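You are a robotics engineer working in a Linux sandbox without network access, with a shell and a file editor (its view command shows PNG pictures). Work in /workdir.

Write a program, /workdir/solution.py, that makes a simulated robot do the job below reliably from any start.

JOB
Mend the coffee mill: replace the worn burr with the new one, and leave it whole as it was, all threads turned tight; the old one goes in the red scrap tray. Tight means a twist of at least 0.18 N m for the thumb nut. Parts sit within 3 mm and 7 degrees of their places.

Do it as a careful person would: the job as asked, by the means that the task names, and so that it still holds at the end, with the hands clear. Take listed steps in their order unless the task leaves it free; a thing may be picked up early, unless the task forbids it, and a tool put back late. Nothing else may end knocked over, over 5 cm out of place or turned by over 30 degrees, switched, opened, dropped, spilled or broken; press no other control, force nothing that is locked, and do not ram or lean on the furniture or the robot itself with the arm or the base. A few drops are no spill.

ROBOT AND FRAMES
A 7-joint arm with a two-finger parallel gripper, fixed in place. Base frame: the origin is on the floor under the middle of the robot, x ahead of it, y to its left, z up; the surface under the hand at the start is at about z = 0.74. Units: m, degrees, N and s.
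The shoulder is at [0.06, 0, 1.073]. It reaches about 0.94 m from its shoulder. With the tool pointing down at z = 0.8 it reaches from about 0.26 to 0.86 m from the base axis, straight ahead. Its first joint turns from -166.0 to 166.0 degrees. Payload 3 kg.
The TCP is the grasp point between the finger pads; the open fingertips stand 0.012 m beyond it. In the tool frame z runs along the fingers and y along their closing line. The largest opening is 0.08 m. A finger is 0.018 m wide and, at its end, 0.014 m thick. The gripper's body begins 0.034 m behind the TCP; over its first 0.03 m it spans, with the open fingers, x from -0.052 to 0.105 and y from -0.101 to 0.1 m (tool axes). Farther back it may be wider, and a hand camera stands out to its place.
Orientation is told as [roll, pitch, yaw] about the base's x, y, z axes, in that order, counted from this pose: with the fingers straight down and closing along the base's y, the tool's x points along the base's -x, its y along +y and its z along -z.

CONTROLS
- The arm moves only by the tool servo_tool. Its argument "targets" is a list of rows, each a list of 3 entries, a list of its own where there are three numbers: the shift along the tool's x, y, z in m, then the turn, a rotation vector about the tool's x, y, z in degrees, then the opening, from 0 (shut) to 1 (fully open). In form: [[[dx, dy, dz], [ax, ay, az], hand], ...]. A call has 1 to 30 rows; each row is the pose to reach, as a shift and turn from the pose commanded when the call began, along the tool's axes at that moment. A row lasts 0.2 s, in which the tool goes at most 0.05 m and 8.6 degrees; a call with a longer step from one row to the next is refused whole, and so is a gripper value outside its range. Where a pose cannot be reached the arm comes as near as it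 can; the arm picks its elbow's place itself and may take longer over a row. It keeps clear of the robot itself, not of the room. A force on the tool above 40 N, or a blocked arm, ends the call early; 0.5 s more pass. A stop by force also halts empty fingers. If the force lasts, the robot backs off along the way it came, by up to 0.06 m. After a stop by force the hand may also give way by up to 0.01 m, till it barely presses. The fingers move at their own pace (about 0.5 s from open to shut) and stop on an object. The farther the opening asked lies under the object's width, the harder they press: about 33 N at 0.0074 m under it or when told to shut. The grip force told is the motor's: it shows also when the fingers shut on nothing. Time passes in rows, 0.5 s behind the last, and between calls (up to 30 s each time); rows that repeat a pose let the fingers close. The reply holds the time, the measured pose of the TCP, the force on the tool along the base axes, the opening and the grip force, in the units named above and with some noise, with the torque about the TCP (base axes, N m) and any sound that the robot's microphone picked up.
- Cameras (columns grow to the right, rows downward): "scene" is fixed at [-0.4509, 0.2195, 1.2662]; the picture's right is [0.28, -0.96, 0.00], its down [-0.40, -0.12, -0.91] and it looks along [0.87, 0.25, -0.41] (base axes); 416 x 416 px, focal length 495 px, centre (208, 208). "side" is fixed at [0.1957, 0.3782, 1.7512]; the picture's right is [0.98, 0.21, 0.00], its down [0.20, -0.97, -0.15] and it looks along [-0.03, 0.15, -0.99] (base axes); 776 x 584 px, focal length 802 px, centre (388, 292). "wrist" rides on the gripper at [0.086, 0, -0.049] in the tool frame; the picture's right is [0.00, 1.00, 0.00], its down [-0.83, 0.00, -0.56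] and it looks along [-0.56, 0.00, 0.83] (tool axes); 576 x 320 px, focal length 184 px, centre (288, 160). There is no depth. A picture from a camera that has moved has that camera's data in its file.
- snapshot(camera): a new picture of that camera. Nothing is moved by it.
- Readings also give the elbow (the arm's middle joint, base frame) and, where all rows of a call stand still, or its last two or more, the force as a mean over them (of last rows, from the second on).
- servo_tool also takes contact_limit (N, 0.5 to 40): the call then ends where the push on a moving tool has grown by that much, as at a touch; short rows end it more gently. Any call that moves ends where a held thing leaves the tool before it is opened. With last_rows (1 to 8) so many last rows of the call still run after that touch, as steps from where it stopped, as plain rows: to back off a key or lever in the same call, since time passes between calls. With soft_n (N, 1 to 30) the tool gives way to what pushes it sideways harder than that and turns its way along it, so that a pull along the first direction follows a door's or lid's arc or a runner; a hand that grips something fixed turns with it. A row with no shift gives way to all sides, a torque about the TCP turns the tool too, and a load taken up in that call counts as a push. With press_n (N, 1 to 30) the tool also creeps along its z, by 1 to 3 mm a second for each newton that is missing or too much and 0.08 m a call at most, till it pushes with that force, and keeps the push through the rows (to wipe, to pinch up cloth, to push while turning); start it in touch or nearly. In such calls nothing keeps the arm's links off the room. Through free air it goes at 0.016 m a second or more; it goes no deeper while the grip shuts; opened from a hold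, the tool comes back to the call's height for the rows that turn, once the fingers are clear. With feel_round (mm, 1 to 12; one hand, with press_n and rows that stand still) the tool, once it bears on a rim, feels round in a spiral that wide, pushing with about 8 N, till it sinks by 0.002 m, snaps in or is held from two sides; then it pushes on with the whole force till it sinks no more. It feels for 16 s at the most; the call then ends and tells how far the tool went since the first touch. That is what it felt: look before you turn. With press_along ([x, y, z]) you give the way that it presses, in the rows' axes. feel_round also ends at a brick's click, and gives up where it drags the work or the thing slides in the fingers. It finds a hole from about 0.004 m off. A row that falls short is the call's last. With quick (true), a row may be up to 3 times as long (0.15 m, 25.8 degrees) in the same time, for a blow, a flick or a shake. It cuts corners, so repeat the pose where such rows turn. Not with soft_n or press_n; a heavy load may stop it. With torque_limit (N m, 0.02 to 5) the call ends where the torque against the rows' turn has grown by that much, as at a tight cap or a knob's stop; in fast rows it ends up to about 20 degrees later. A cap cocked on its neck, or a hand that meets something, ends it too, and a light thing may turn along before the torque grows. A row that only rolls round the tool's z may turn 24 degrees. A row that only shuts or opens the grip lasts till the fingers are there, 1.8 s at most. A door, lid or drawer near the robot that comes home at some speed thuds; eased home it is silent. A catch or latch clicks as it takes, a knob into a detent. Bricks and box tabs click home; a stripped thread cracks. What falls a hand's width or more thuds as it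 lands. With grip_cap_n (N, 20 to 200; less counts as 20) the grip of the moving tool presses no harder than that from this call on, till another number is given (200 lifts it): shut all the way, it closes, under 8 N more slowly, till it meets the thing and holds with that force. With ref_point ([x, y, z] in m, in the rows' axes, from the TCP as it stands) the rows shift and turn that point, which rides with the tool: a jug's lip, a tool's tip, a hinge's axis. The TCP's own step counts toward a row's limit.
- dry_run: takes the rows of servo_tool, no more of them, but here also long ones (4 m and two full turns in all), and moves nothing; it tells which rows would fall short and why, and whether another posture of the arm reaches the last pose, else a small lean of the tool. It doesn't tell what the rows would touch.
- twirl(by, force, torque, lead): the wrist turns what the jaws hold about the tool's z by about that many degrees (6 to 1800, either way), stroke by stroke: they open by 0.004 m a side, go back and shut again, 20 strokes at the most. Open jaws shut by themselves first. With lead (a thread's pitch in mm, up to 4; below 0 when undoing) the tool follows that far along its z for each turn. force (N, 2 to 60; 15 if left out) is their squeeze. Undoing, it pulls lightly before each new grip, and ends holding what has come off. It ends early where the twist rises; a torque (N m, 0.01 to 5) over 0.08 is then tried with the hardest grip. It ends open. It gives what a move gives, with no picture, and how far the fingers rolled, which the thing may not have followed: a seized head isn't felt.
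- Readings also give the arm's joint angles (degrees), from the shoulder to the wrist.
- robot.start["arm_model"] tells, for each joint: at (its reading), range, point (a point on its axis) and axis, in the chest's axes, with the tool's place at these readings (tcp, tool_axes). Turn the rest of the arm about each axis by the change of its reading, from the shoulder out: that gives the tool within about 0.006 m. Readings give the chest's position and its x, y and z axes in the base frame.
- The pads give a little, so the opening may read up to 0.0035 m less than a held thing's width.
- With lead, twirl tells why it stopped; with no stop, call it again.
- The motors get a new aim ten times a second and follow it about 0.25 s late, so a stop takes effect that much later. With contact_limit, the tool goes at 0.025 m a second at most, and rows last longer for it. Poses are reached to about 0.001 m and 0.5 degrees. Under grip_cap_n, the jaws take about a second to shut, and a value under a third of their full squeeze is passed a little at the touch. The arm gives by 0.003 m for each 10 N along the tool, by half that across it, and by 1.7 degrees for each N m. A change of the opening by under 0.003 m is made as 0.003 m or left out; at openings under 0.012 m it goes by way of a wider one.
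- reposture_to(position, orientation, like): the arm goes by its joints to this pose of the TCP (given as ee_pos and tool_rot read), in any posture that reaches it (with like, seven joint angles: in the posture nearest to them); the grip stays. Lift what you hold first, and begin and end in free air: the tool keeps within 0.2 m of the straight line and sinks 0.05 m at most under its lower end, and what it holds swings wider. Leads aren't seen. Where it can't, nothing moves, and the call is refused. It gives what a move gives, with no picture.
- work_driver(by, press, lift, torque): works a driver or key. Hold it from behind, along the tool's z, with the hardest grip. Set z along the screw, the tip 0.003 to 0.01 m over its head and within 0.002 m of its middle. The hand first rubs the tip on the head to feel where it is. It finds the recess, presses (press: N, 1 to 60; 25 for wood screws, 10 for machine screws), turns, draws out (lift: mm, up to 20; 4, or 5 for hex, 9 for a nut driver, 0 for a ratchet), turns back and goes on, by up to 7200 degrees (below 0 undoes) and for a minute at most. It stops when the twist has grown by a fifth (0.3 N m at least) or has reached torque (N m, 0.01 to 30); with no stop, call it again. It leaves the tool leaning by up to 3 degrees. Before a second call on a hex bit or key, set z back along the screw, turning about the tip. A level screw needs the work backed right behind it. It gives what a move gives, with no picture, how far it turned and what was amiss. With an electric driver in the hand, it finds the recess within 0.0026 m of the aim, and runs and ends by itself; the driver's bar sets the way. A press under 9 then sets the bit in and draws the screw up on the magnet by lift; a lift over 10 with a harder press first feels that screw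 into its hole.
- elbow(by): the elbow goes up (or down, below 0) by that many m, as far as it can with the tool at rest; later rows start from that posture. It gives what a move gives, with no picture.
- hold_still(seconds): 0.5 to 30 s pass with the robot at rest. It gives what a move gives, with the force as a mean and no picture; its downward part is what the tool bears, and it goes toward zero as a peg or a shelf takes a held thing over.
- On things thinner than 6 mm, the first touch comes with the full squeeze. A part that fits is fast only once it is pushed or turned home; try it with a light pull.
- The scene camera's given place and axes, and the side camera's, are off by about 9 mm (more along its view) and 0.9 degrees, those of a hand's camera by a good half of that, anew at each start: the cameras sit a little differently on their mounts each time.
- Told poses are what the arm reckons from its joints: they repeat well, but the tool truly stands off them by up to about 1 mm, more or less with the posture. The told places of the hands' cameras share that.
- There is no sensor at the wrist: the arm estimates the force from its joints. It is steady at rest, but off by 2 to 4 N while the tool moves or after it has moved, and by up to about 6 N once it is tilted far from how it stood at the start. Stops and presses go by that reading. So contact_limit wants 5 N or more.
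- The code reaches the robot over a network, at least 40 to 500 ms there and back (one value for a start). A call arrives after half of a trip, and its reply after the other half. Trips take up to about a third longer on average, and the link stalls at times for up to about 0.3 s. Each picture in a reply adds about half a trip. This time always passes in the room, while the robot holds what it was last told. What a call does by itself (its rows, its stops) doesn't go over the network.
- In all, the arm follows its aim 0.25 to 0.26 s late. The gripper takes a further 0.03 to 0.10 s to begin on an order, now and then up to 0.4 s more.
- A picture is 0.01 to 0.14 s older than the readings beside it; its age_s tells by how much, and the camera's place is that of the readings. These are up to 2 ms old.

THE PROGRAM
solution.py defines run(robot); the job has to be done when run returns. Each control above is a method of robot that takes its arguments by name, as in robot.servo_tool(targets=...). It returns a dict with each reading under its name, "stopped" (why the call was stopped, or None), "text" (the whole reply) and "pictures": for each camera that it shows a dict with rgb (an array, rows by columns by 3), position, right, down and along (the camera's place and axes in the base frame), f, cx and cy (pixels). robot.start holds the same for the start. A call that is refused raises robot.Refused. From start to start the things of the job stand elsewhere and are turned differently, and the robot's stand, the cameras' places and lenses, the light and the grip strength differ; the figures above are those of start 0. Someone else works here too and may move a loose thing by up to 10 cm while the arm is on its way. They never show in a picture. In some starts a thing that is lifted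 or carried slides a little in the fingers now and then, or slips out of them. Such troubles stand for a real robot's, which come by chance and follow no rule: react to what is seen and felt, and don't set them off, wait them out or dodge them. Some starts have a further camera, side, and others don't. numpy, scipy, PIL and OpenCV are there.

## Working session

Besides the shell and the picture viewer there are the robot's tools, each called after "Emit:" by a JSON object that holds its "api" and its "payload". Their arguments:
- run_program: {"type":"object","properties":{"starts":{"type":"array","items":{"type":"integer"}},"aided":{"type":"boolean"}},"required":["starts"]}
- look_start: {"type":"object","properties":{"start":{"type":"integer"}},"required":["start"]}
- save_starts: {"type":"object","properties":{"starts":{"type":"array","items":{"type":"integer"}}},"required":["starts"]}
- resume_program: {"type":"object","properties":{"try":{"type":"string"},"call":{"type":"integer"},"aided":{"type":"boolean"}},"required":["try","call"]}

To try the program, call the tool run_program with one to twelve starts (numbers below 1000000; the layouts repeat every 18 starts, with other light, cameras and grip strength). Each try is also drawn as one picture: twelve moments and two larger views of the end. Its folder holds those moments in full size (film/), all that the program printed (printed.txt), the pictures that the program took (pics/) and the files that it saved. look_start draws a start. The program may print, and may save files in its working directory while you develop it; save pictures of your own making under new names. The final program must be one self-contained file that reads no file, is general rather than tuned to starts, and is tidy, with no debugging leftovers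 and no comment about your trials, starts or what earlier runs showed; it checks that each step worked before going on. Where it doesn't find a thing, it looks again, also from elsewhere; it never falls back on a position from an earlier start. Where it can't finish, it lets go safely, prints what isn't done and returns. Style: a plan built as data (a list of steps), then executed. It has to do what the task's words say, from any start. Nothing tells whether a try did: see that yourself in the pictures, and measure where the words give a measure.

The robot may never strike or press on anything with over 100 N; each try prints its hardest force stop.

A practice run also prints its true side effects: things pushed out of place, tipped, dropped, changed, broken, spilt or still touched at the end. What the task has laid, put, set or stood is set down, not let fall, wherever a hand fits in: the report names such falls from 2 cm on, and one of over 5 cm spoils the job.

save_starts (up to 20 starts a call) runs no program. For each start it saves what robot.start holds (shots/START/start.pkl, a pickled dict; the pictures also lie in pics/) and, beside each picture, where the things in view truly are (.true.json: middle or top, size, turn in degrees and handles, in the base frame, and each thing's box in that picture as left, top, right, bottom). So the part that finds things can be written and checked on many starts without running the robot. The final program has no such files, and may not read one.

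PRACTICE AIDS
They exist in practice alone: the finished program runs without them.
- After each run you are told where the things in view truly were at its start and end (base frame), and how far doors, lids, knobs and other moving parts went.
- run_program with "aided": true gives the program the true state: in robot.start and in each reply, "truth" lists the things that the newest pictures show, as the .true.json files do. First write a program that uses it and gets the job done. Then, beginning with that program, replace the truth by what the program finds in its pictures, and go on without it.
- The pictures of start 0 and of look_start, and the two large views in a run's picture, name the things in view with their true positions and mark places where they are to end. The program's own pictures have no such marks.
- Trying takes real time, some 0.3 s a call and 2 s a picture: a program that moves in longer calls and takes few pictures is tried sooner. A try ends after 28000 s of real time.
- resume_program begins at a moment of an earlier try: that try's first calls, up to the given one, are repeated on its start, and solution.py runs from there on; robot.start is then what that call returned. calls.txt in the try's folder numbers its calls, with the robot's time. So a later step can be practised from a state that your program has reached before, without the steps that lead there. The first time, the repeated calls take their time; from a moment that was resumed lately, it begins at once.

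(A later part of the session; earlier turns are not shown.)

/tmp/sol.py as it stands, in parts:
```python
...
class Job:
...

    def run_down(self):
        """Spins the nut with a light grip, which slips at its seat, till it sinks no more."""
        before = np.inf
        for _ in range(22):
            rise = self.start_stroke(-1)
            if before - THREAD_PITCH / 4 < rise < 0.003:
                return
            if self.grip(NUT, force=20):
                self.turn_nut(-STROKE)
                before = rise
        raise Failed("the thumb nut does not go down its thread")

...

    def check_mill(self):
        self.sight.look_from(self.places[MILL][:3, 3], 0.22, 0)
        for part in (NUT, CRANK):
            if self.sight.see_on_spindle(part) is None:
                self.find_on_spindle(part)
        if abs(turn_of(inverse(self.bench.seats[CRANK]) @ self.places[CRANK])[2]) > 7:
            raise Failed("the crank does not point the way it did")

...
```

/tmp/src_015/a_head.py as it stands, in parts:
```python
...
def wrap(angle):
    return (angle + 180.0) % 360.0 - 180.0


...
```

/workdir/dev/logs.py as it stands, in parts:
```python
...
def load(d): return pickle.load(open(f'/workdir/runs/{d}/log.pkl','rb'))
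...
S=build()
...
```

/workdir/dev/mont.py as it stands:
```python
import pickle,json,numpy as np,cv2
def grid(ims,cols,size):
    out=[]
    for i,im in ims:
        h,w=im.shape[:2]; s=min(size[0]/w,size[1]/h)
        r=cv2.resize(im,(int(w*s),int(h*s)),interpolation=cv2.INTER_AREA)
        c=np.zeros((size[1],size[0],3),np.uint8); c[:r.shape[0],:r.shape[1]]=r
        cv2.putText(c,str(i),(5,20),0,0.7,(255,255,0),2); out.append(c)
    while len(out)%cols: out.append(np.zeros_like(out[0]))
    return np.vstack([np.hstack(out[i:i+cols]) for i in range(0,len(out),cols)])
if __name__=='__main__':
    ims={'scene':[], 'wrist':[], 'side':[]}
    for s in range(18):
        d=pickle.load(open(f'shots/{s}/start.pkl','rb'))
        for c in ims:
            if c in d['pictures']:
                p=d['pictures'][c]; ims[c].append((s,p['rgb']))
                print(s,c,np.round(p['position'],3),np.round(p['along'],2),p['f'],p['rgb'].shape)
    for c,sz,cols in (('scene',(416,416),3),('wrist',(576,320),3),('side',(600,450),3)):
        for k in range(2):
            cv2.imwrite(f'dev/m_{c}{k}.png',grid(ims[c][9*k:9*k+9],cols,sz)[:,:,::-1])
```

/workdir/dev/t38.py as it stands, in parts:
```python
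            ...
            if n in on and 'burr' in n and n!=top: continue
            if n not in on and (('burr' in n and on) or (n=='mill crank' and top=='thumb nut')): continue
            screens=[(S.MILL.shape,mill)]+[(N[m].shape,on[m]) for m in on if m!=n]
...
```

```bash
cd /workdir; cat src/c_things.py src/e_bench.py src/f_sight.py
```

```text
# ------------------------------------------------------------------------------ things

# Colours as ranges of (log red - log green, log green - log blue, log green).
BROWN = (0.33, 0.45, -3), (0.75, 1.9, 0)
BRASS = (0.05, 0.45, -3), (0.38, 2.4, 1)
BEECH = (0.12, 0.16, -1.6), (0.34, 0.55, 1)
RED = (0.35, -0.15, -4), (2.2, 0.45, 0)
STEEL = (-0.08, -0.1, -4), (0.18, 0.22, 1)
BLACK = (-0.1, -0.15, -4), (0.35, 0.4, -1)
WHITE = (-0.06, -0.06, -0.45), (0.14, 0.2, 1)
ANY_COLOUR = (-9, -9, -9), (9, 9, 9)


@dataclass(eq=False)
class Thing:
    """A rigid thing, with its origin at the middle of its foot."""
    name: str
    shape: Shape
    symmetry: int      # the turn about its upright axis after which it looks the same; 0 if round
    colour: tuple
    patch: np.ndarray  # points of it that have this colour

    def resting(self, turn):
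        """Its pose, turned like this, when it rests on a level top over the origin."""
        frame = pose(turn=turn_of(turn))
        middle = apply(frame, self.shape.solids[0].heights.mean() * UP)
        return pose(-np.r_[middle[:2], apply(frame, self.shape.cloud)[:, 2].min()]) @ frame


@dataclass(eq=False)
class Part(Thing):
    seat: float        # height of its foot above the table in the whole mill
    grip: float        # height above its foot of the TCP that holds it
    waists: tuple      # its cylinders, as (distance from its axis, lowest height, greatest height)
    width: float       # what the fingers read on them
    tumbles: tuple     # turns that leave it lying stably on a level top
    proof: float       # likeness from which it counts as found where nothing leads one to expect it

    def centre_lines(self, frame):
        """Points a millimetre apart along the axis of each cylinder."""
        return [apply(frame, grid([x], [0], np.arange(low, high, 0.001))) for x, low, high in self.waists]


SPINDLE_TOP = 0.155
THREAD_LENGTH = 0.007  # how far above its seat the nut leaves the thread
THREAD_PITCH = 0.00125
TRAY_FLOOR = 0.004
NUT_CORNERS = [(8, 0), (8, 4), (12.6, 4.1), (12.6, 14.4), (11.9, 15)]
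NUT_RINGS = [(8, 0), (12.6, 4.1), (11.9, 15)]

MILL = Thing("mill", Shape(
    Block((-58, -58, 0), (58, 58, 7)), Block((-52, -52, 7), (52, 52, 74)), Block((-56, -56, 74), (56, 56, 79)),
    Lathe([(23, 79), (23, 86), (41, 95), (53, 107)], rings=[(54, 107), (50, 107.5)], hollow=True),
    Lathe([(4, 82), (4, 155)], rings=[]), spacing=0.004), 90, BROWN, Block((-30, -30, 25), (30, 30, 85)).corners)
WHOLE_MILL = replace(MILL, shape=Shape(
    *MILL.shape.solids[:-1], Lathe([(10.5, 107), (10.5, 143)], rings=[]),
    Lathe(NUT_CORNERS, 3.9, NUT_RINGS[1:], at=(0, 0, 143)), spacing=0.003))
TRAY = Thing("scrap tray", Shape(Block((-55, -42.5, 0), (55, 42.5, 20)), spacing=0.004),
             180, RED, Block((-42, -30, 6), (42, 30, 16)).corners)
LEAFLET = Thing("leaflet stand", Shape(
    Sheet([(96, 210, 1), (-96, 210, 1), (-96, -210, 1), (96, -210, 1)], 3),
    Sheet([(96, 210, 1), (-56, 210, 265), (-56, -210, 265), (96, -210, 1)], 3),
    *(Sheet([(-90, y, 1), (96, y, 1), (-10, y, 184)], 0) for y in (-130, 130)), spacing=0.008),
    360, WHITE, np.array([(x, y, z) for x, z in ((-70, 0), (60, 0), (20, 132), (-40, 237)) for y in (-180, 0, 180)]) / 1000)

NUT = Part("thumb nut", Shape(Lathe(NUT_CORNERS, 3.9, NUT_RINGS)), 0, BRASS, Block((-7, -7, 5), (7, 7, 11)).corners,
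           seat=0.143, grip=0.0145, waists=((0, 0.004, 0.015),), width=0.0248,
           tumbles=((0, 90, 0), (0, 180, 0)), proof=0.48)
HUB = Thing("crank's hub", Shape(Lathe([(10.5, 0), (10.5, 16)], 3.8)), 0, BLACK, Block((-5, -5, 3), (5, 5, 13)).corners)
CRANK = Part("crank", Shape(
    *HUB.shape.solids, Block((9, -6, 0), (76, 6, 3)),
    Lathe([(7.8, 4), (11.2, 16), (11.1, 22), (8, 31)], rings=[(8, 31)], at=(70, 0, 0))),
    360, BEECH, Block((66, -4, 12), (74, 4, 26)).corners,
    seat=0.127, grip=0.0145, waists=((0, 0, 0.016), (0.07, 0.013, 0.025)), width=0.0214,
    tumbles=((90, 0, 0), (-90, 0, 0), (73, 3, 0), (-73, 3, 0), (0, 168, 0)), proof=0.5)
NEW_BURR = Part("new burr", Shape(
    Lathe([(16.3, 0), (10.4, 19.5), (10.1, 20), (10.1, 44.4), (9.6, 45)], 3.8, [(16.3, 0), (9.6, 45)])),
    0, STEEL, Block((-5, -5, 14), (5, 5, 38)).corners,
    seat=0.082, grip=0.043, waists=((0, 0.023, 0.045),), width=0.0194, tumbles=((0, 98, 0),), proof=0.39)
WORN_BURR = replace(NEW_BURR, name="worn burr", colour=BROWN)


def by_outline(part):
    """The part without its colour, which glare or the mirrored hopper can hide; only the nut is too plain for that."""
    return part if part is NUT else replace(part, colour=ANY_COLOUR)


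# ------------------------------------------------------------------------------ moving

HOVER = 0.06
HAND_CORNERS = np.vstack([box_corners(*box) for box in HAND_BOXES])


@dataclass
class Stance:
    tool: np.ndarray
    swing: float
    cost: float


class Bench:
    """The things on the table as last seen, and the ways of the arm among them."""

    def __init__(self, arm):
        self.arm, self.kinematics = arm, arm.kinematics
        self.height = 0.74
        self.places = {}                  # each thing's pose
        self.lost = {}                    # for things without a known pose, the point where they last were
        self.seats = {}                   # each part's pose in the whole mill
        self.bare = self.room = None      # spots of bare table, and the free radius round each
        self.load = self.hold = None      # the part in the hand, and its pose in the tool's frame

    def lose(self, thing):
        """Notes that a thing is no longer where it was."""
        if thing is self.load:
            self.lost[thing], self.load = self.arm.tool[:3, 3], None
        elif thing in self.places:
            self.lost[thing] = self.places.pop(thing)[:3, 3]

    def on_spindle(self, part):
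        return part in self.places and apart(self.places[part], self.seats[part]) < 0.004

    def in_tray(self, points):
        if TRAY not in self.places:
            return np.zeros(len(points), bool)
        walls = TRAY.shape.solids[0]
        return box_distance(apply(inverse(self.places[TRAY]), points)[:, :2], walls.low[:2], walls.high[:2]) < 0

    def floor(self, centre, radius, step):
        """Spots on the table or in the tray round a centre."""
        spots = disc(np.r_[centre[:2], self.height], radius, step)
        return spots + np.outer(self.in_tray(spots), UP * TRAY_FLOOR)

    def cloud(self):
        return np.vstack([apply(frame, thing.shape.cloud) for thing, frame in self.places.items()] + [-UP])

    def can_rest(self, part, frame):
        """Whether a lost part at this pose would touch something and sink into nothing."""
        if any(twin.shape is part.shape and apart(frame, place) < 0.01 for twin, place in self.places.items()):
            return False
        points = apply(frame, part.shape.cloud)
        sunk = max(part.shape.depth(frame, self.cloud()), MILL.shape.depth(self.places[MILL], points),
                   self.height - points[:, 2].min())
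        return -0.006 < sunk < 0.004

    def screens(self, without=None):
        """All that may hide something from the camera, as (shape, pose) pairs."""
        places = {**self.places, **({self.load: self.arm.tool @ self.hold} if self.load else {})}
        return [(thing.shape, frame) for thing, frame in places.items() if thing is not without]

    def hand_cost(self, tool, opening, cloud):
        """What the hand lacks of ample room at this pose and on its way down to it."""
        fingers = finger_boxes(opening)
        body = apply(tool, HAND_CORNERS)[:, 2].min() - self.height
        if body < 0.002 or apply(tool, box_corners(*fingers[0]))[:, 2].min() < self.height + 0.0007:
            return np.inf
        near = cloud[np.linalg.norm(cloud - tool[:3, 3], axis=1) < 0.11]
        tips = min(clearance(raised(tool, by), fingers, near) for by in (0, 0.02, 0.04))
        for by in (0, HOVER, 2 * HOVER):
            if tips < 0.0007 or (body := min(body, clearance(raised(tool, by), HAND_BOXES, cloud))) < 0.002:
                return np.inf
        return max(0, 0.025 - body) + max(0, 0.008 - tips)

    def choose(self, options, opening):
        """Of (tool pose, cost) options the one that best suits hand and arm, or None."""
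        cloud, best = self.cloud(), Stance(None, 0, np.inf)
        for tool, cost in sorted(options, key=lambda option: option[1]):
            if cost >= best.cost:
                break
            if np.linalg.norm(tool[:3, 3] - self.kinematics.shoulder) > REACH:
                continue
            cost += self.hand_cost(tool, opening, cloud)
            for swing in (0, -30, 30, -60, 60):
                if cost + 1e-4 * abs(swing) >= best.cost:
                    break
                postures = [self.kinematics.posture(raised(tool, by), swing) for by in (0, 2 * HOVER)]
                if any(joints is None for joints in postures):
                    continue
                room = min(self.kinematics.link_clearance(joints, cloud) for joints in postures)
                strain = max(0, abs(postures[0][6] - self.kinematics.roll_middle) - 100) + max(0, 55 - postures[0][3])
                total = cost + 1e-4 * (abs(swing) + strain) + max(0, 0.035 - room)
                if room > 0.005 and total < best.cost:
                    best = Stance(tool, swing, total)
        return best if best.cost < np.inf else None

    def path_clearance(self, start, end):
        """The least room that arm, hand and load have between two postures."""
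        cloud, boxes = self.cloud(), HAND_BOXES + finger_boxes(self.arm.width)
        if self.load:
            load = apply(self.hold, self.load.shape.cloud)
            boxes += ((load.min(0), load.max(0)),)
        least = np.inf
        for joints in np.linspace(start, end, int(np.abs(end - start).max() / 4) + 8):
            tool = self.kinematics.forward(joints)
            least = min(least, clearance(tool, boxes, cloud), self.kinematics.link_clearance(joints, cloud),
                        tool[2, 3] - self.height - 0.04)
        return least

    def go(self, target, swing=0.0):
        """Takes the tool to the target: up, across at the lowest height that is clear, and down."""
        arm, here, final = self.arm, self.arm.tool, self.kinematics.posture(target, swing)
        if final is None:
            raise Failed("the arm does not reach there")
        if apart(here, target) < 0.015 and np.abs(final - arm.joints).max() < 15:
            arm.line(target)
            return
        most_room, way = 0.003, None
        for level in np.arange(max(here[2, 3], target[2, 3]) - 0.03 * bool(self.load), self.height + 0.5, 0.015):
            stops = [at_height(end, max(end[2, 3], level)) for end in (here, target)] + [target]
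            postures = [self.kinematics.solve(stops[0], arm.joints), self.kinematics.posture(stops[1], swing), final]
            room = -np.inf if any(joints is None for joints in postures) else self.path_clearance(*postures[:2])
            if room > most_room:
                most_room, way = room, zip(stops, postures)
            if room > (0.012 if self.load else 0.018):
                break
        if not way:
            raise Failed("there is no clear way for the arm")
        for stop, joints in way:
            if np.abs(joints - arm.joints).max() > 1 and not arm.swing(stop, joints):
                raise Failed("the arm met something on its way")


# ----------------------------------------------------------------------------- finding

SURE = 0.38     # likeness from which a thing counts as seen where it is expected


class Sight:
    """Finds things with the hand camera, and notes their places on the bench."""

    def __init__(self, robot, bench):
        self.robot, self.bench, self.arm, self.places = robot, bench, bench.arm, bench.places
        self.mount = np.eye(4)      # from the hand camera's told place to its true one

    def look(self):
        picture = self.robot.snapshot(camera="wrist")["pictures"]["wrist"]
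        return View(picture, self.mount, self.arm.tool, self.arm.width)

    def look_from(self, spot, height, turn, back=0.0):
        """A view of the spot from about that height, with the hand turned from its middle and drawn back."""
        outward = bearing(spot - self.arm.kinematics.shoulder)
        yaw = outward - self.arm.kinematics.roll_middle + turn
        place = np.r_[spot[:2], self.bench.height + height] - back * heading(yaw)
        stance = self.bench.choose([(tool_pose(place + shift * heading(outward) + lift * UP, yaw), abs(shift) + lift)
                                    for shift, lift in 0.03 * grid(range(-12, 13), range(7))], self.arm.width)
        if not stance:
            raise Failed("the arm finds no place to look from")
        self.bench.go(stance.tool, stance.swing)
        return self.look()

    def spot(self, thing, views, centre, radius):
        """Seeks a thing that stands on the table near a centre; notes its place if it is there."""
        centre = np.r_[centre[:2], self.bench.height]
        blur = {TRAY: 2, LEAFLET: 4, WHOLE_MILL: 1.5}.get(thing, 1)
        step = 1.6 * blur * min(view.pixel_size(centre) for view in views)
        spots = (self.bench.floor if isinstance(thing, Part) else disc)(centre, radius, step)
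        found = resting_sightings(views, thing, spots, blur, self.bench.screens(thing))
        if thing in self.places:
            found = best_first((score + 0.08 * (apart(frame, self.places[thing]) < 0.006), frame) for score, frame in found)
        if not found or found[0][0] < SURE:
            return False
        self.places[thing] = found[0][1]
        return True

    def look_round(self, spot, height):
        """Views of a spot from up to three sides, as far as the arm gets there."""
        views = []
        for turn in sorted((-110, 0, 110), reverse=bool(self.arm.joints[6] < self.arm.kinematics.roll_middle)):
            with suppress(Failed):
                views.append(self.look_from(spot, height, turn))
        return views

    def lying(self, part, views, centre, radius):
        """Sightings of a part that stands or lies on the table near a centre."""
        spots = self.bench.floor(centre, radius, 1.6 * min(view.pixel_size(centre) for view in views))
        return best_first(sighting for tumble in (None, *part.tumbles)
                          for sighting in resting_sightings(views, part, spots, 1, self.bench.screens(), tumble))

    def examine(self, part, centre, radius):
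        """Looks closely for a lost part that lies any way up; notes its place if it is there."""
        bench, screens = self.bench, self.bench.screens()
        views = self.look_round(centre, centre[2] - bench.height + 0.1)
        if len(views) < 2:
            return False
        level = self.lying(part, views, centre, radius + 0.03)
        found = best_first(level + spindle_sightings(views, part, bench.seats[part], screens))
        found = [(score, frame) for score, frame in found if bench.can_rest(part, frame)]
        if not found or found[0][0] < part.proof + 0.1:
            spots = ball(centre, radius, 0.0025)
            mirrors = part is NEW_BURR and centre[2] > self.places[MILL][2, 3] + part.seat
            free = free_sightings(views, by_outline(part) if mirrors else part,
                                  spots[spots[:, 2] > bench.height + 0.005], screens)
            free += [sighting for _, frame in level[:2] for sighting in leaning_sightings(views, part, frame, screens)]
            found = best_first(found + [(score - 0.03, frame) for score, frame in free if bench.can_rest(part, frame)])
        if not found or found[0][0] < part.proof:
            return False
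        frame = found[0][1]
        self.places[part] = upright(frame[:3, 3], bearing(frame[:3, 0])) if tilt_of(frame) < 8 else frame
        return True

    def scan(self, thing, spot):
        """Looks for a lost thing on the table round a spot; notes its place if it is there."""
        views = self.look_round(spot, 0.22)
        if not views or not isinstance(thing, Part):
            return bool(views) and self.spot(thing, views, spot, 0.2)
        examined = [-UP]
        level = [sighting for sighting in self.lying(thing, views, spot, 0.2) if self.bench.can_rest(thing, sighting[1])]
        for score, frame in level[:4]:
            middle = thing.centre_lines(frame)[0].mean(0)
            if score > thing.proof - 0.1 and np.linalg.norm(np.array(examined) - middle, axis=1).min() > 0.02:
                examined.append(middle)
                if self.examine(thing, middle, 0.025):
                    return True
        return False

    def hunt(self, thing):
        """Looks for a thing where it last was, in the hopper, and from one place after another round the mill."""
        bench, mill = self.bench, self.places[MILL][:3, 3]
        bench.lose(thing)
        last = np.r_[bench.lost.get(thing, mill)[:2], bench.height]
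        spots = [last]
        for distance, count in ((0.15, 5), (0.33, 9)):
            ring = mill + distance * heading(bearing(last - mill) + np.arange(1, count + 1) * 360 / count)
            spots += [spot for spot in ring if np.linalg.norm(bench.bare - spot, axis=1).min() < 0.08]
        looks = [partial(self.scan, thing, spot) for spot in spots]
        if isinstance(thing, Part):
            looks.insert(int(np.linalg.norm(last - mill) > 0.06), partial(self.examine, thing, mill + 0.11 * UP, 0.06))
        if not any(look() for look in looks):
            raise Failed(f"the {thing.name} is nowhere to be seen")

    def see_hold(self):
        """Sees whether the held part has slid in the fingers; gives the view."""
        view, part, tool = self.look(), self.bench.load, self.arm.tool
        expected, model = tool @ self.bench.hold, by_outline(part)
        axes = tool @ pose(turn=(0, 30, 0))      # its z runs across the line of sight, where a slide shows
        slides = np.outer(np.arange(-0.012, 0.0121, 0.0007), axes[:3, 2])
        turns = [pose(turn=tool[:3, 1] * angle) @ pose(-tool[:3, 3]) @ expected for angle in range(-30, 31, 3)]
        frames = [fit([view], part.shape, frame, (0.0002, 0.0002, 0.002, 0.3, 4 if part is CRANK else 0.5, 0.3), axes)
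                  for frame in [expected] + search([view], model, tool[:3, 3] + slides, turns, 1.5)]
        far = inverse(tool) @ frames[-1] @ inverse(self.bench.hold)
        handicaps = (0, 0.06, 0.15 + 0.006 * np.linalg.norm(turn_of(far)) + 10 * np.linalg.norm(far[:3, 3]))
        scores = [view.likeness(model, frame) - handicap for frame, handicap in zip([expected] + frames, handicaps)]
        self.bench.hold = inverse(tool) @ ([expected] + frames)[np.argmax(scores)]
        return view

    def see_on_spindle(self, part):
        """Sees how far above its seat a part stands on the spindle; None if it is not there."""
        seat = self.bench.seats[part]
        found = spindle_sightings([self.look()], part, seat, self.bench.screens(part))
        if not found or found[0][0] < (0.2 if part is NUT else SURE):
            return None
        frame = found[0][1]
        self.places[part] = upright((*seat[:2, 3], frame[2, 3]), bearing(frame[:3, 0]))
        return frame[2, 3] - seat[2, 3]

    def find_mill(self):
        """Finds the mill roughly, and gives the view from above that shows it."""
        reach = disc(np.r_[self.arm.kinematics.shoulder[:2], self.bench.height], 0.92, 0.006)
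        guesses = []
        for camera in ("side", "scene", "wrist"):
            if camera in self.robot.start["pictures"] and not any(score > 0.5 for score, _ in guesses):
                guesses += resting_sightings([View(self.robot.start["pictures"][camera])], WHOLE_MILL, reach, 2)
        spots = [frame[:3, 3] for _, frame in best_first(guesses)[:3]]
        for spot in spots + [0.6 * heading(angle) for angle in (0, 35, -35, 70, -70, 105, -105)]:
            for turn in (-45, 60):
                view = self.look_from(spot, 0.37, turn, back=0.06)
                if self.spot(WHOLE_MILL, [view], spot, 0.25):
                    return view
        raise Failed("the mill is nowhere to be seen")

    def feel_table_height(self, mill):
        """Touches the top of the nut with shut fingers."""
        self.arm.set_fingers(0)
        stack = NUT.seat + NUT.shape.cloud[:, 2].max() + FINGERTIP
        above = pose(mill[:3, 3] + UP * (stack + 0.012)) @ pose(turn=turn_of(self.arm.aim))
        self.arm.line(above)
        if self.arm.line(raised(above, -0.03), step=0.002, contact_limit=6):
            raise Failed("the fingers did not meet the top of the mill")
        self.bench.height = self.arm.tool[2, 3] - stack - 0.0003
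        self.arm.line(above)

    def survey(self):
        """Measures the mill and the hand camera's place, then finds the other things and the bare table."""
        bench, views = self.bench, [self.find_mill()]
        mill = self.places[WHOLE_MILL]
        for height, turn in ((0.25, -120), (0.25, 0), (0.25, 120), (0.2, 90), (0.2, 0), (0.2, -90)):
            views.append(self.look_from(mill[:3, 3], height, turn))
        mill = calibrate(views[1:], mill)
        self.feel_table_height(mill)
        mill = calibrate(views[1:], at_height(mill, bench.height))
        if likeness(views[1:], WHOLE_MILL, mill) < 0.5:
            raise Failed("the mill does not look as it should")
        self.mount = inverse(views[-1].told) @ views[-1].frame
        views[0].frame = views[0].told @ self.mount
        del self.places[WHOLE_MILL]
        self.places[MILL] = mill
        seats = bench.seats = {part: raised(mill, part.seat) for part in (NUT, CRANK, WORN_BURR, NEW_BURR)}
        cranks = spindle_sightings(views[1:], CRANK, seats[CRANK], [(NUT.shape, seats[NUT])])
        if not cranks or cranks[0][0] < SURE:
            raise Failed("the crank is not to be seen on the mill")
        seats[CRANK] = upright(seats[CRANK][:3, 3], bearing(cranks[0][1][:3, 0]))
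        self.places.update({part: seats[part] for part in (NUT, CRANK, WORN_BURR)})
        bench.bare, bench.room = bare_table(views, mill[:3, 3], bench.screens())
        self.spot(LEAFLET, views[:4], mill[:3, 3], 0.45)
        for thing in (TRAY, NEW_BURR):
            if not self.spot(thing, views[:4], mill[:3, 3], 0.33):
                self.hunt(thing)
```

```bash
cd /workdir; cat > dev/t40.py <<'E'
from logs import *
for run in sys.argv[1:]:
    log=load(run); print(run)
    print(open(f'/workdir/runs/{run}/printed.txt').read()[-1800:])
    on=False
    for i,(n,k,r) in enumerate(log):
        st=k.get('stack',[])
        if 'scrap' in st or 'withdraw' in st or on:
            on=True
            if 'ee_pos' in r:
                print(i,n,st[1:4],np.round(r['ee_pos'],4),np.round(r['tool_rot'],1),'F',r['ft_force'],'T',r['ft_torque'],r['grip_width'],r['gripper_force'],r['stopped'])
                for x in r.get('truth',[]):
                    if x['name']=='worn burr': print('      ',x['centre'],x['tilt'],x['yaw'])
E
cd dev; python t40.py 015_start42 015_start49 | cut -c1-330
```

```text
015_start42
.6   carry stance 0.001 sw0 lean-0 [0.258 0.702 0.754]
  short -0.0 (goal tilt 0)

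# park crank 196.7   plan_grasp stance 0.011 sw0 lean-0 [0.382 0.566 0.881]
  on spindle crank -0.3 0.2
The crank slipped out of the fingers.
  SLIP crank at 0.000 from mill, z 0.189 clock 212.4 TRUE c[0.583, 0.532, 0.772] t152 y-175.0
  examine crank [(0.09, 3), (0.08, 0), (0.05, 2)] NO TRUE c[0.595, 0.522, 0.751] t90 y-144.0
  lying crank [(0.35, 90), (0.26, 90), (0.25, 168)] (0.3613 0.6281 0.7509 t90 y-135)
  lying crank [(0.6, 90), (0.46, 73), (0.39, 90)] (0.6329 0.5291 0.7509 t90 y-144)
  examine crank [(0.7, 90), (0.52, 73), (0.36, 90)] ('(0.6327 0.5292 0.7509 t90 y-145)', array([0.5949, 0.5214, 0.7509])) TRUE c[0.595, 0.522, 0.751] t90 y-144.0
  plan_grasp None
  plan_grasp stance 0.098 sw0 lean-9 [0.564 0.505 0.76 ]
  carry stance 0.108 sw0 lean54 [0.517 0.46  0.766]
  hold moved [0.4 0.1 0.3] [-0.2  0.8 -0. ]
  short 1.0 (goal tilt 27)
  examine crank [(0.72, 0), (0.27, 73), (0.27, 73)] ('(0.5556 0.5197 0.7397 t0 y-117)', array([0.5396, 0.4881, 0.7552])) TRUE c[0.54, 0.488, 0.755] t0 y-117.0
  plan_grasp stance 0.023 sw0 lean-0 [0.556 0.52  0.754]
  spot crank [(0.83, 0), (0.22, 0), (0.19, 0)] (0.5556 0.5200 0.7397 t0 y-117) 
  carry stance 0.004 sw0 lean-0 [0.55  0.522 0.754]
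  hold moved [ 0.6 -0.2  1.1] [-0.2 -0.7  0.2]
  short -1.1 (goal tilt 0)

# scrap worn burr 488.3   plan_grasp stance 0.020 sw0 lean-0 [0.382 0.566 0.865]
  on spindle worn burr -1.2 
Stopped, as the worn burr sticks fast. Not done: stand the worn burr in the scrap tray; put the new burr on; put the crank on; put the thumb nut on; run the thumb nut down; tighten the thumb nut; check the mill; check the scrap tray.

# withdraw 504.2   carry stance 0.013 sw0 lean-0 [0.146 0.662 0.783]
real 1626 s, cpu 583 s

184 servo_tool ['set_fingers', 'pick_up', 'take'] [0.5497 0.5221 0.8139] [-1.000e-01  4.000e-01  1.502e+02] F [0.5, -0.8, -1.8] T [0.06, 0.11, 0.11] 0.0405 0.0 None
       [0.382, 0.566, 0.844] 0 -45.0
185 reposture_to ['go', 'reach_for', 'g'] [0.5497 0.5224 0.9248] [-1.000e-01  4.000e-01  1.502e+02] F [1.0, -0.5, -2.6] T [0.09, 0.22, 0.13] 0.0405 0.0 None
       [0.382, 0.566, 0.844] 0 -45.0
186 reposture_to ['go', 'reach_for', 'g'] [0.3816 0.5662 0.9253] [ -0.2   0.  104.9] F [-0.3, 0.0, -0.4] T [-0.05, -0.02, 0.04] 0.0405 0.0 None
       [0.382, 0.566, 0.844] 0 -45.0
187 reposture_to ['go', 'reach_for', 'g'] [0.3819 0.5661 0.925 ] [-1.00e-01  1.00e-01  1.05e+02] F [0.4, -0.2, -0.8] T [-0.01, 0.04, 0.03] 0.0405 0.0 None
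       [0.382, 0.566, 0.844] 0 -45.0
189 servo_tool ['line', 'reach_for', 'g'] [0.3817 0.5663 0.909 ] [-1.00e-01  1.00e-01  1.05e+02] F [-1.3, 0.5, -0.4] T [-0.14, -0.18, 0.09] 0.0405 0.0 None
       [0.382, 0.566, 0.844] 0 -45.0
190 servo_tool ['line', 'reach_for', 'g'] [0.3819 0.5663 0.8636] [-1.00e-01  0.00e+00  1.05e+02] F [1.8, -1.0, -0.3] T [0.07, 0.07, 0.23] 0.0405 0.0 None
       [0.382, 0.566, 0.844] 0 -45.0
191 servo_tool ['set_fingers', 'grip', 'g'] [0.3815 0.5663 0.8635] [-1.00e-01  0.00e+00  1.05e+02] F [0.6, -1.0, -0.6] T [0.08, 0.12, 0.24] 0.0198 34.3 None
       [0.382, 0.566, 0.845] 0 -45.0
192 servo_tool ['line', 'take_up', 'pick_up'] [0.3816 0.5656 0.8944] [1.00e-01 2.00e-01 1.05e+02] F [1.6, 3.7, -4.4] T [0.18, -0.12, 0.06] 0.0076 34.2 stopped in row 8: the force on the tool passed its limit at 53 N (the readings are from after the stop); the commanded pose is now the measured one
       [0.382, 0.566, 0.844] 0 -40.0
193 reposture_to ['go', 'carry', 'set_down'] [0.3816 0.5656 0.8944] [  0.2   0.3 105. ] F [2.2, 4.1, -4.2] T [0.07, 0.05, 0.1] 0.0076 33.5 the force on the tool passed its limit at 40 N (the readings are from after the stop); the commanded pose is now the measured one
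       [0.382, 0.566, 0.844] 0 -40.0
194 servo_tool ['line', 'withdraw', 'perform'] [0.3816 0.5656 0.8944] [1.00e-01 3.00e-01 1.05e+02] F [-0.1, 0.0, -0.4] T [0.12, 0.0, 0.04] 0.0076 34.4 stopped in row 2: the force on the tool changed by as much as was asked; the commanded pose now lies on the row's line, as far along as the tool got
       [0.382, 0.566, 0.844] 0 -40.0
195 servo_tool ['set_fingers', 'withdraw', 'perform'] [0.3809 0.5646 0.8943] [1.00e-01 3.00e-01 1.05e+02] F [0.6, 0.0, 0.8] T [-0.02, 0.17, 0.06] 0.0357 0.1 None
       [0.382, 0.566, 0.844] 0 -40.0
196 servo_tool ['line', 'withdraw', 'perform'] [0.381  0.5645 1.0393] [1.00e-01 3.00e-01 1.05e+02] F [-0.4, -1.0, -0.7] T [0.14, -0.06, 0.09] 0.0357 0.0 None
       [0.382, 0.566, 0.844] 0 -40.0
015_start49

# survey 0.0   spot mill [(0.59, 0), (0.31, 0), (0.31, 0)] (0.4164 0.6039 0.7400 t0 y49) 
  spot leaflet stand [(0.87, 0), (0.47, 0), (0.44, 0)] (0.6041 0.8144 0.7394 t0 y45) 
  spot scrap tray [(0.66, 0), (0.36, 0), (0.22, 0)] (0.5510 0.5256 0.7394 t0 y51) 
  spot new burr [(0.68, 0), (0.25, 0), (0.21, 0)] (0.2485 0.5728 0.7394 t0 y0) 

# take thumb nut 45.8 -0.4 0.4 0.9 1.5 2.1 3.1 3.5 4.3 5.2 5.9 6.4 
# park thumb nut 200.4   carry stance 0.003 sw0 lean-0 [0.23  0.701 0.754]
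  hold moved [0.4 0.  0.7] [-0. -0.  0.]
  short -0.8 (goal tilt 0)

# park crank 218.8   plan_grasp stance 0.011 sw0 lean-0 [0.418 0.601 0.881]
  on spindle crank -1.2 0.4
  carry stance 0.007 sw0 lean0 [0.446 0.421 0.754]
  hold moved [ 0.3  0.  -1.2] [-0.   3.8 -0.1]
  short 0.0 (goal tilt 0)

# scrap worn burr 258.2   plan_grasp stance 0.020 sw0 lean-0 [0.418 0.601 0.864]
  on spindle worn burr -0.5 
Stopped, as the worn burr sticks fast. Not done: stand the worn burr in the scrap tray; put the new burr on; put the crank on; put the thumb nut on; run the thumb nut down; tighten the thumb nut; check the mill; check the scrap tray.

# withdraw 276.0   carry stance 0.023 sw0 lean-0 [0.334 0.465 0.782]
real 659 s, cpu 72 s

116 servo_tool ['set_fingers', 'pick_up', 'take'] [0.4458 0.4204 0.8123] [-1.000e-01 -3.800e+00  1.351e+02] F [-0.7, 1.5, 1.3] T [-0.08, -0.03, -0.01] 0.0405 0.0 None
       [0.417, 0.601, 0.844] 0 -45.0
117 reposture_to ['go', 'reach_for', 'g'] [0.4459 0.4198 0.9248] [ -0.2  -3.7 135.1] F [-0.5, 1.0, -1.0] T [0.02, 0.01, -0.05] 0.0405 0.1 None
       [0.417, 0.601, 0.844] 0 -45.0
118 reposture_to ['go', 'reach_for', 'g'] [0.4175 0.601  0.924 ] [   0.2    0.  -164.7] F [1.0, -1.2, 0.7] T [0.28, 0.05, -0.02] 0.0405 0.0 None
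       [0.417, 0.601, 0.844] 0 -45.0
120 servo_tool ['line', 'reach_for', 'g'] [0.4175 0.6011 0.9088] [   0.     0.  -164.9] F [0.1, -0.5, -0.4] T [0.23, -0.03, -0.02] 0.0405 0.0 None
       [0.417, 0.601, 0.844] 0 -45.0
121 servo_tool ['line', 'reach_for', 'g'] [0.4173 0.6009 0.864 ] [ 1.000e-01  0.000e+00 -1.649e+02] F [0.9, 1.2, 2.5] T [-0.02, 0.09, 0.06] 0.0405 0.1 None
       [0.417, 0.601, 0.844] 0 -45.0
122 servo_tool ['set_fingers', 'grip', 'g'] [0.4172 0.6009 0.864 ] [ 1.000e-01  0.000e+00 -1.649e+02] F [0.9, 0.8, 3.1] T [0.0, 0.14, 0.07] 0.0195 37.5 None
       [0.417, 0.601, 0.844] 0 -45.0
123 servo_tool ['line', 'take_up', 'pick_up'] [0.4176 0.6011 0.9033] [ 2.00e-01 -1.00e-01 -1.65e+02] F [2.8, 4.7, -4.0] T [-0.03, 0.14, 0.02] 0.0073 38.2 stopped in row 9: the force on the tool passed its limit at 49 N (the readings are from after the stop); the commanded pose is now the measured one
       [0.417, 0.601, 0.844] 0 -45.0
124 reposture_to ['go', 'carry', 'set_down'] [0.4176 0.6012 0.9034] [   0.3   -0.3 -165. ] F [3.9, 4.7, -4.1] T [0.09, 0.11, 0.02] 0.0073 37.5 the force on the tool passed its limit at 40 N (the readings are from after the stop); the commanded pose is now the measured one
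       [0.417, 0.601, 0.844] 0 -45.0
125 servo_tool ['line', 'withdraw', 'perform'] [0.4176 0.6012 0.9034] [   0.3   -0.3 -165. ] F [0.2, -1.2, 0.1] T [0.23, 0.01, -0.04] 0.0073 38.2 stopped in row 2: the force on the tool changed by as much as was asked; the commanded pose now lies on the row's line, as far along as the tool got
       [0.417, 0.601, 0.844] 0 -45.0
126 servo_tool ['set_fingers', 'withdraw', 'perform'] [0.4166 0.6001 0.9032] [   0.3   -0.3 -165.1] F [0.3, -0.3, -1.5] T [0.18, 0.09, 0.02] 0.0352 0.0 None
       [0.417, 0.601, 0.844] 0 -45.0
127 servo_tool ['line', 'withdraw', 'perform'] [0.4171 0.6005 1.0391] [   0.4   -0.4 -165.1] F [1.1, 0.2, 0.1] T [0.09, 0.05, 0.04] 0.0352 0.1 None
       [0.417, 0.601, 0.844] 0 -45.0
```

```bash
cd /workdir; cat > dev/t41.py <<'E'
from logs import *
import os
for d in sorted(glob.glob('/workdir/runs/01[45]_*')):
    run=os.path.basename(d)
    try: log=load(run)
    except Exception as e: print(run,e); continue
    def tr(r,n):
        for x in r.get('truth',[]) or []:
            if x['name']==n: return x
    y0=tr(log[0][2],'mill crank'); 
    if y0 is None:
        for n,k,r in log:
            y0=tr(r,'mill crank')
            if y0: break
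    y0=y0['yaw']; out=[]; last=None
    for i,(n,k,r) in enumerate(log):
        st=k.get('stack',[])
        ph='R' if 'run_down' in st else 'T' if 'tighten' in st else 'C' if 'check_mill' in st else None
        if ph and n=='snapshot':
            c=tr(r,'mill crank'); nu=tr(r,'thumb nut')
            out.append('%s%s/%s'%(ph,None if c is None else int(S.wrap(c['yaw']-y0)), None if nu is None else int(round((nu['centre'][2]-.89)*1e3))))
    print(run,' '.join(out))
    txt=open(d+'/printed.txt').read()
    i=txt.find('# run_down'); print('    ',txt[i:txt.find('# check_mill')].replace('\n',' ')[:400])
E
cd dev; python t41.py
```

```text
014_start30 R0/8 R0/7 R0/7 R0/6 R0/5 R0/5 R0/4 R0/3 R0/2 R0/2 R1/1 R1/0 R1/0 T1/0 C0/0 C0/0 C0/0
     # run_down 326.1 7.9 7.1 6.4 5.7 5.0 4.4 3.8 2.9 2.3 1.5 0.8 0.2 0.3  # tighten 453.3 0.2 66300036663036 
014_start31 R0/8 R0/7 R0/7 R0/6 R0/5 R0/4 R0/4 R0/3 R0/2 R0/2 R0/1 R0/0 R0/0 T0/0 C0/0 C0/0 C0/0
     # run_down 425.0 8.1 7.5 6.9 6.3 5.4 4.7 3.9 3.5 2.6 1.8 1.0 0.5 0.6  # tighten 556.1 0.2 268762247 
014_start32 R0/8 R0/7 R0/7 R0/6 R0/5 R0/5 R0/4 R0/3 R0/3 R0/2 R0/1 R0/1 R0/0 T0/0 C0/0 C0/0 C0/0
     # run_down 339.3 7.9 7.3 6.5 5.7 4.9 5.1 3.9 2.9 2.5 1.9 1.2 0.6 0.5  # tighten 469.4 0.6 004884004 
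014_start33 R1/8 R1/7 R1/7 R1/6 R1/5 R1/5 R1/4 R1/3 R1/2 R1/2 R1/1 R1/0 R1/0 T1/0 C-1/0 C-1/0 C-1/0
     # run_down 578.5 8.1 7.4 6.5 5.8 5.3 4.1 3.7 2.9 2.3 1.9 1.2 0.3 0.0  # tighten 715.5 0.0 5550002555202555202 
014_start34 R1/8 R1/7 R1/7 R1/6 R1/5 R1/4 R1/4 R1/3 R1/2 R1/2 R1/1 R1/0 R1/0 T1/0 C-1/0 C-1/0 C-1/0
     # run_down 355.6 7.4 7.0 6.0 5.6 4.9 4.2 3.4 2.9 1.8 1.3 0.4 -0.2 -0.2  # tighten 483.2 -0.0 6622226662226662226 
014_start35 R1/8 R1/7 R1/7 R1/6 R1/5 R1/4 R1/4 R1/3 R1/2 T1/2 T0/2 T-1/1 T-2/0 C-3/0 C-3/0 C-3/0
     # run_down 396.6 7.9 7.2 6.9 6.0 4.6 4.0 3.2 2.3 2.0  # tighten 496.8 2.2 44444444444444444444444444444444444444441.4 77777777777777777777777777777777777777770.3 7777777777777777777777777777777777774222-0.3 77742247774227 
014_start36 
     
014_start37 R1/8 R1/7 R1/7 R1/6 R1/5 R1/4 R1/4 R1/3 R1/2 R1/2 R1/1 R1/0 R1/0 T1/0 C0/0 C0/0 C0/0
     # run_down 402.7 7.8 7.0 6.6 5.7 4.7 4.4 3.6 2.8 2.4 1.4 0.7 0.3 0.2  # tighten 549.7 0.1 8522558852258 
014_start38 R1/8 R1/7 R1/7 R1/6 R1/5 R1/4 R1/4 R1/3 R1/2 R1/2 R1/1 R1/0 R1/0 T1/0 C-1/0 C-1/0 C-1/0
     # run_down 377.6 8.8 8.1 7.6 6.7 6.0 5.4 4.8 4.0 2.6 1.7 1.1 0.4 0.4  # tighten 520.3 0.2 666222266622266662226 
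014_start39 R0/8 R0/7 R0/7 R0/6 R0/5 R0/5 R0/4 R0/3 R0/2 R0/2 R0/1 R0/0 R0/0 T0/0 C-1/0 C-1/0 C-1/0
     # run_down 451.5 8.3 7.6 7.2 5.6 5.3 4.5 3.9 2.8 2.2 1.7 0.8 0.4 0.2  # tighten 581.0 0.2 1148441148 
014_start40 
     
014_start41 R0/8 R0/7 R0/7 R0/6 R0/5 R0/4 R0/4 R0/3 R0/2 R0/2 R0/1 R0/0 R0/0 T0/0 C-1/0 C-1/0 C-1/0
     # run_down 511.3 8.0 7.0 6.6 6.0 5.2 4.6 3.8 3.1 2.6 1.8 1.4 0.6 0.5  # tighten 637.5 0.5 740004774004 
015_start36 R-1/8 R-1/7 R-1/7 R-1/6 R-1/5 R-1/5 R-1/4 R-1/3 R-1/2 R-1/2 R-1/1 R-1/0 R-1/0 T-1/0 C-2/0 C-2/0 C-2/0
     # run_down 388.6 7.7 6.7 6.1 5.6 4.8 4.2 3.5 2.7 2.0 1.1 0.3 -0.3 -0.3  # tighten 525.9 -0.1 246764225774224 
015_start42 
     
015_start43 R0/8 R0/7 R0/7 R0/6 R0/5 R0/4 R0/4 R0/3 T0/3 T0/2 T0/2 T-1/1 T-2/0 C-4/0 C-4/0 C-4/0
     # run_down 364.2 7.6 6.8 6.1 5.5 4.7 4.1 3.2 2.9  # tighten 443.9 2.8 66666666666666666666666666666666666666662.1 22222222222222222222222222222222222222221.3 66666666666666666666666666666666666666660.5 66666666666666666666666666666666662222220.2 6622266662226662226 
015_start44 R-1/8 R-1/7 R-1/7 R-1/6 R-1/5 R-1/4 R-1/4 R-1/3 R-1/2 R-1/2 R-1/1 R-1/0 R-1/0 T-1/0 C-2/0 C-2/0 C-2/0
     # run_down 372.7 7.4 6.8 6.0 5.3 4.6 4.1 3.4 2.6 2.1 1.3 0.5 -0.2 -0.2  # tighten 504.4 -0.2 7411147741147 
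015_start45 R0/8 R0/7 R0/7 R0/6 R0/5 R0/5 R0/4 R0/3 R0/2 R0/2 R0/1 R0/0 R0/0 T0/0 C-1/0 C-1/0 C-1/0
     # run_down 487.2 7.4 6.8 6.3 5.5 5.0 4.2 3.6 2.8 2.2 1.4 0.8 0.2 0.1  # tighten 628.9 0.0 4200246620246 
015_start46 R0/8 R0/7 R0/7 R0/6 R0/5 R0/5 R0/4 R0/3 R0/2 R0/2 R0/1 T0/1 T-1/0 C-2/0 C-2/0 C-2/0
     # run_down 479.6 7.6 7.0 6.3 5.8 4.8 4.4 3.3 2.7 2.2 1.1 1.0  # tighten 591.2 1.0 88888888888888888888888888888888888888880.2 448884148 
015_start47 R0/8 R0/7 R0/7 R0/6 R0/5 R0/4 R0/4 R0/3 R0/2 R0/2 R0/1 T0/1 T-2/0 C-2/0 C-2/0 C-2/0
     # run_down 342.7 8.1 7.7 6.6 6.1 5.2 4.6 4.0 3.1 2.5 1.4 1.3  # tighten 452.8 1.1 22222222222222222222222222222222222222490.4 2249972247 
015_start48 R0/8 R0/7 R0/7 R0/6 R0/5 R0/5 R0/4 R0/3 R0/2 R0/2 R0/1 R0/0 R-1/0 T-1/0 C-2/0 C-2/0 C-2/0
     # run_down 407.6 8.0 7.1 6.8 6.0 5.0 4.4 3.6 2.9 2.2 1.4 0.9 0.3 0.3  # tighten 543.1 0.3 64468985456664246665225 
015_start49 
     
015_start50 R0/8 R0/7 R0/7 R0/6 R0/5 R0/5 R0/4 R0/3 R0/2 R0/2 R0/1 R0/0 R0/0 T0/0 C-2/0 C-2/0 C-2/0
     # run_down 372.8 7.6 6.9 6.3 5.6 4.9 4.1 3.4 2.7 2.4 1.2 0.5 0.0 0.1  # tighten 507.3 0.1 7522246752236752136 
015_start51 R0/8 R0/7 R0/7 R0/6 R0/5 R0/5 R0/4 R0/3 R0/2 R0/2 T0/2 T-2/1 T-3/0 C-4/0 C-4/0 C-4/0
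     # run_down 397.6 7.6 6.8 6.4 5.6 4.8 3.9 3.4 2.6 1.8 1.5  # tighten 510.0 1.4 44444444444444444444444444444444444444440.7 6666666666666666666666666666666666642000-0.2 88420226862024 
015_start52 R1/8 R1/7 R1/7 R1/6 R1/5 R1/4 R1/4 R1/3 R1/2 R1/2 R1/1 R1/0 R1/0 T1/0 C0/0 C0/0 C0/0
     # run_down 404.6 7.7 7.1 6.3 5.6 4.8 4.0 3.5 2.6 2.1 1.4 0.6 0.2 0.1  # tighten 527.2 0.1 8441148841148 
```

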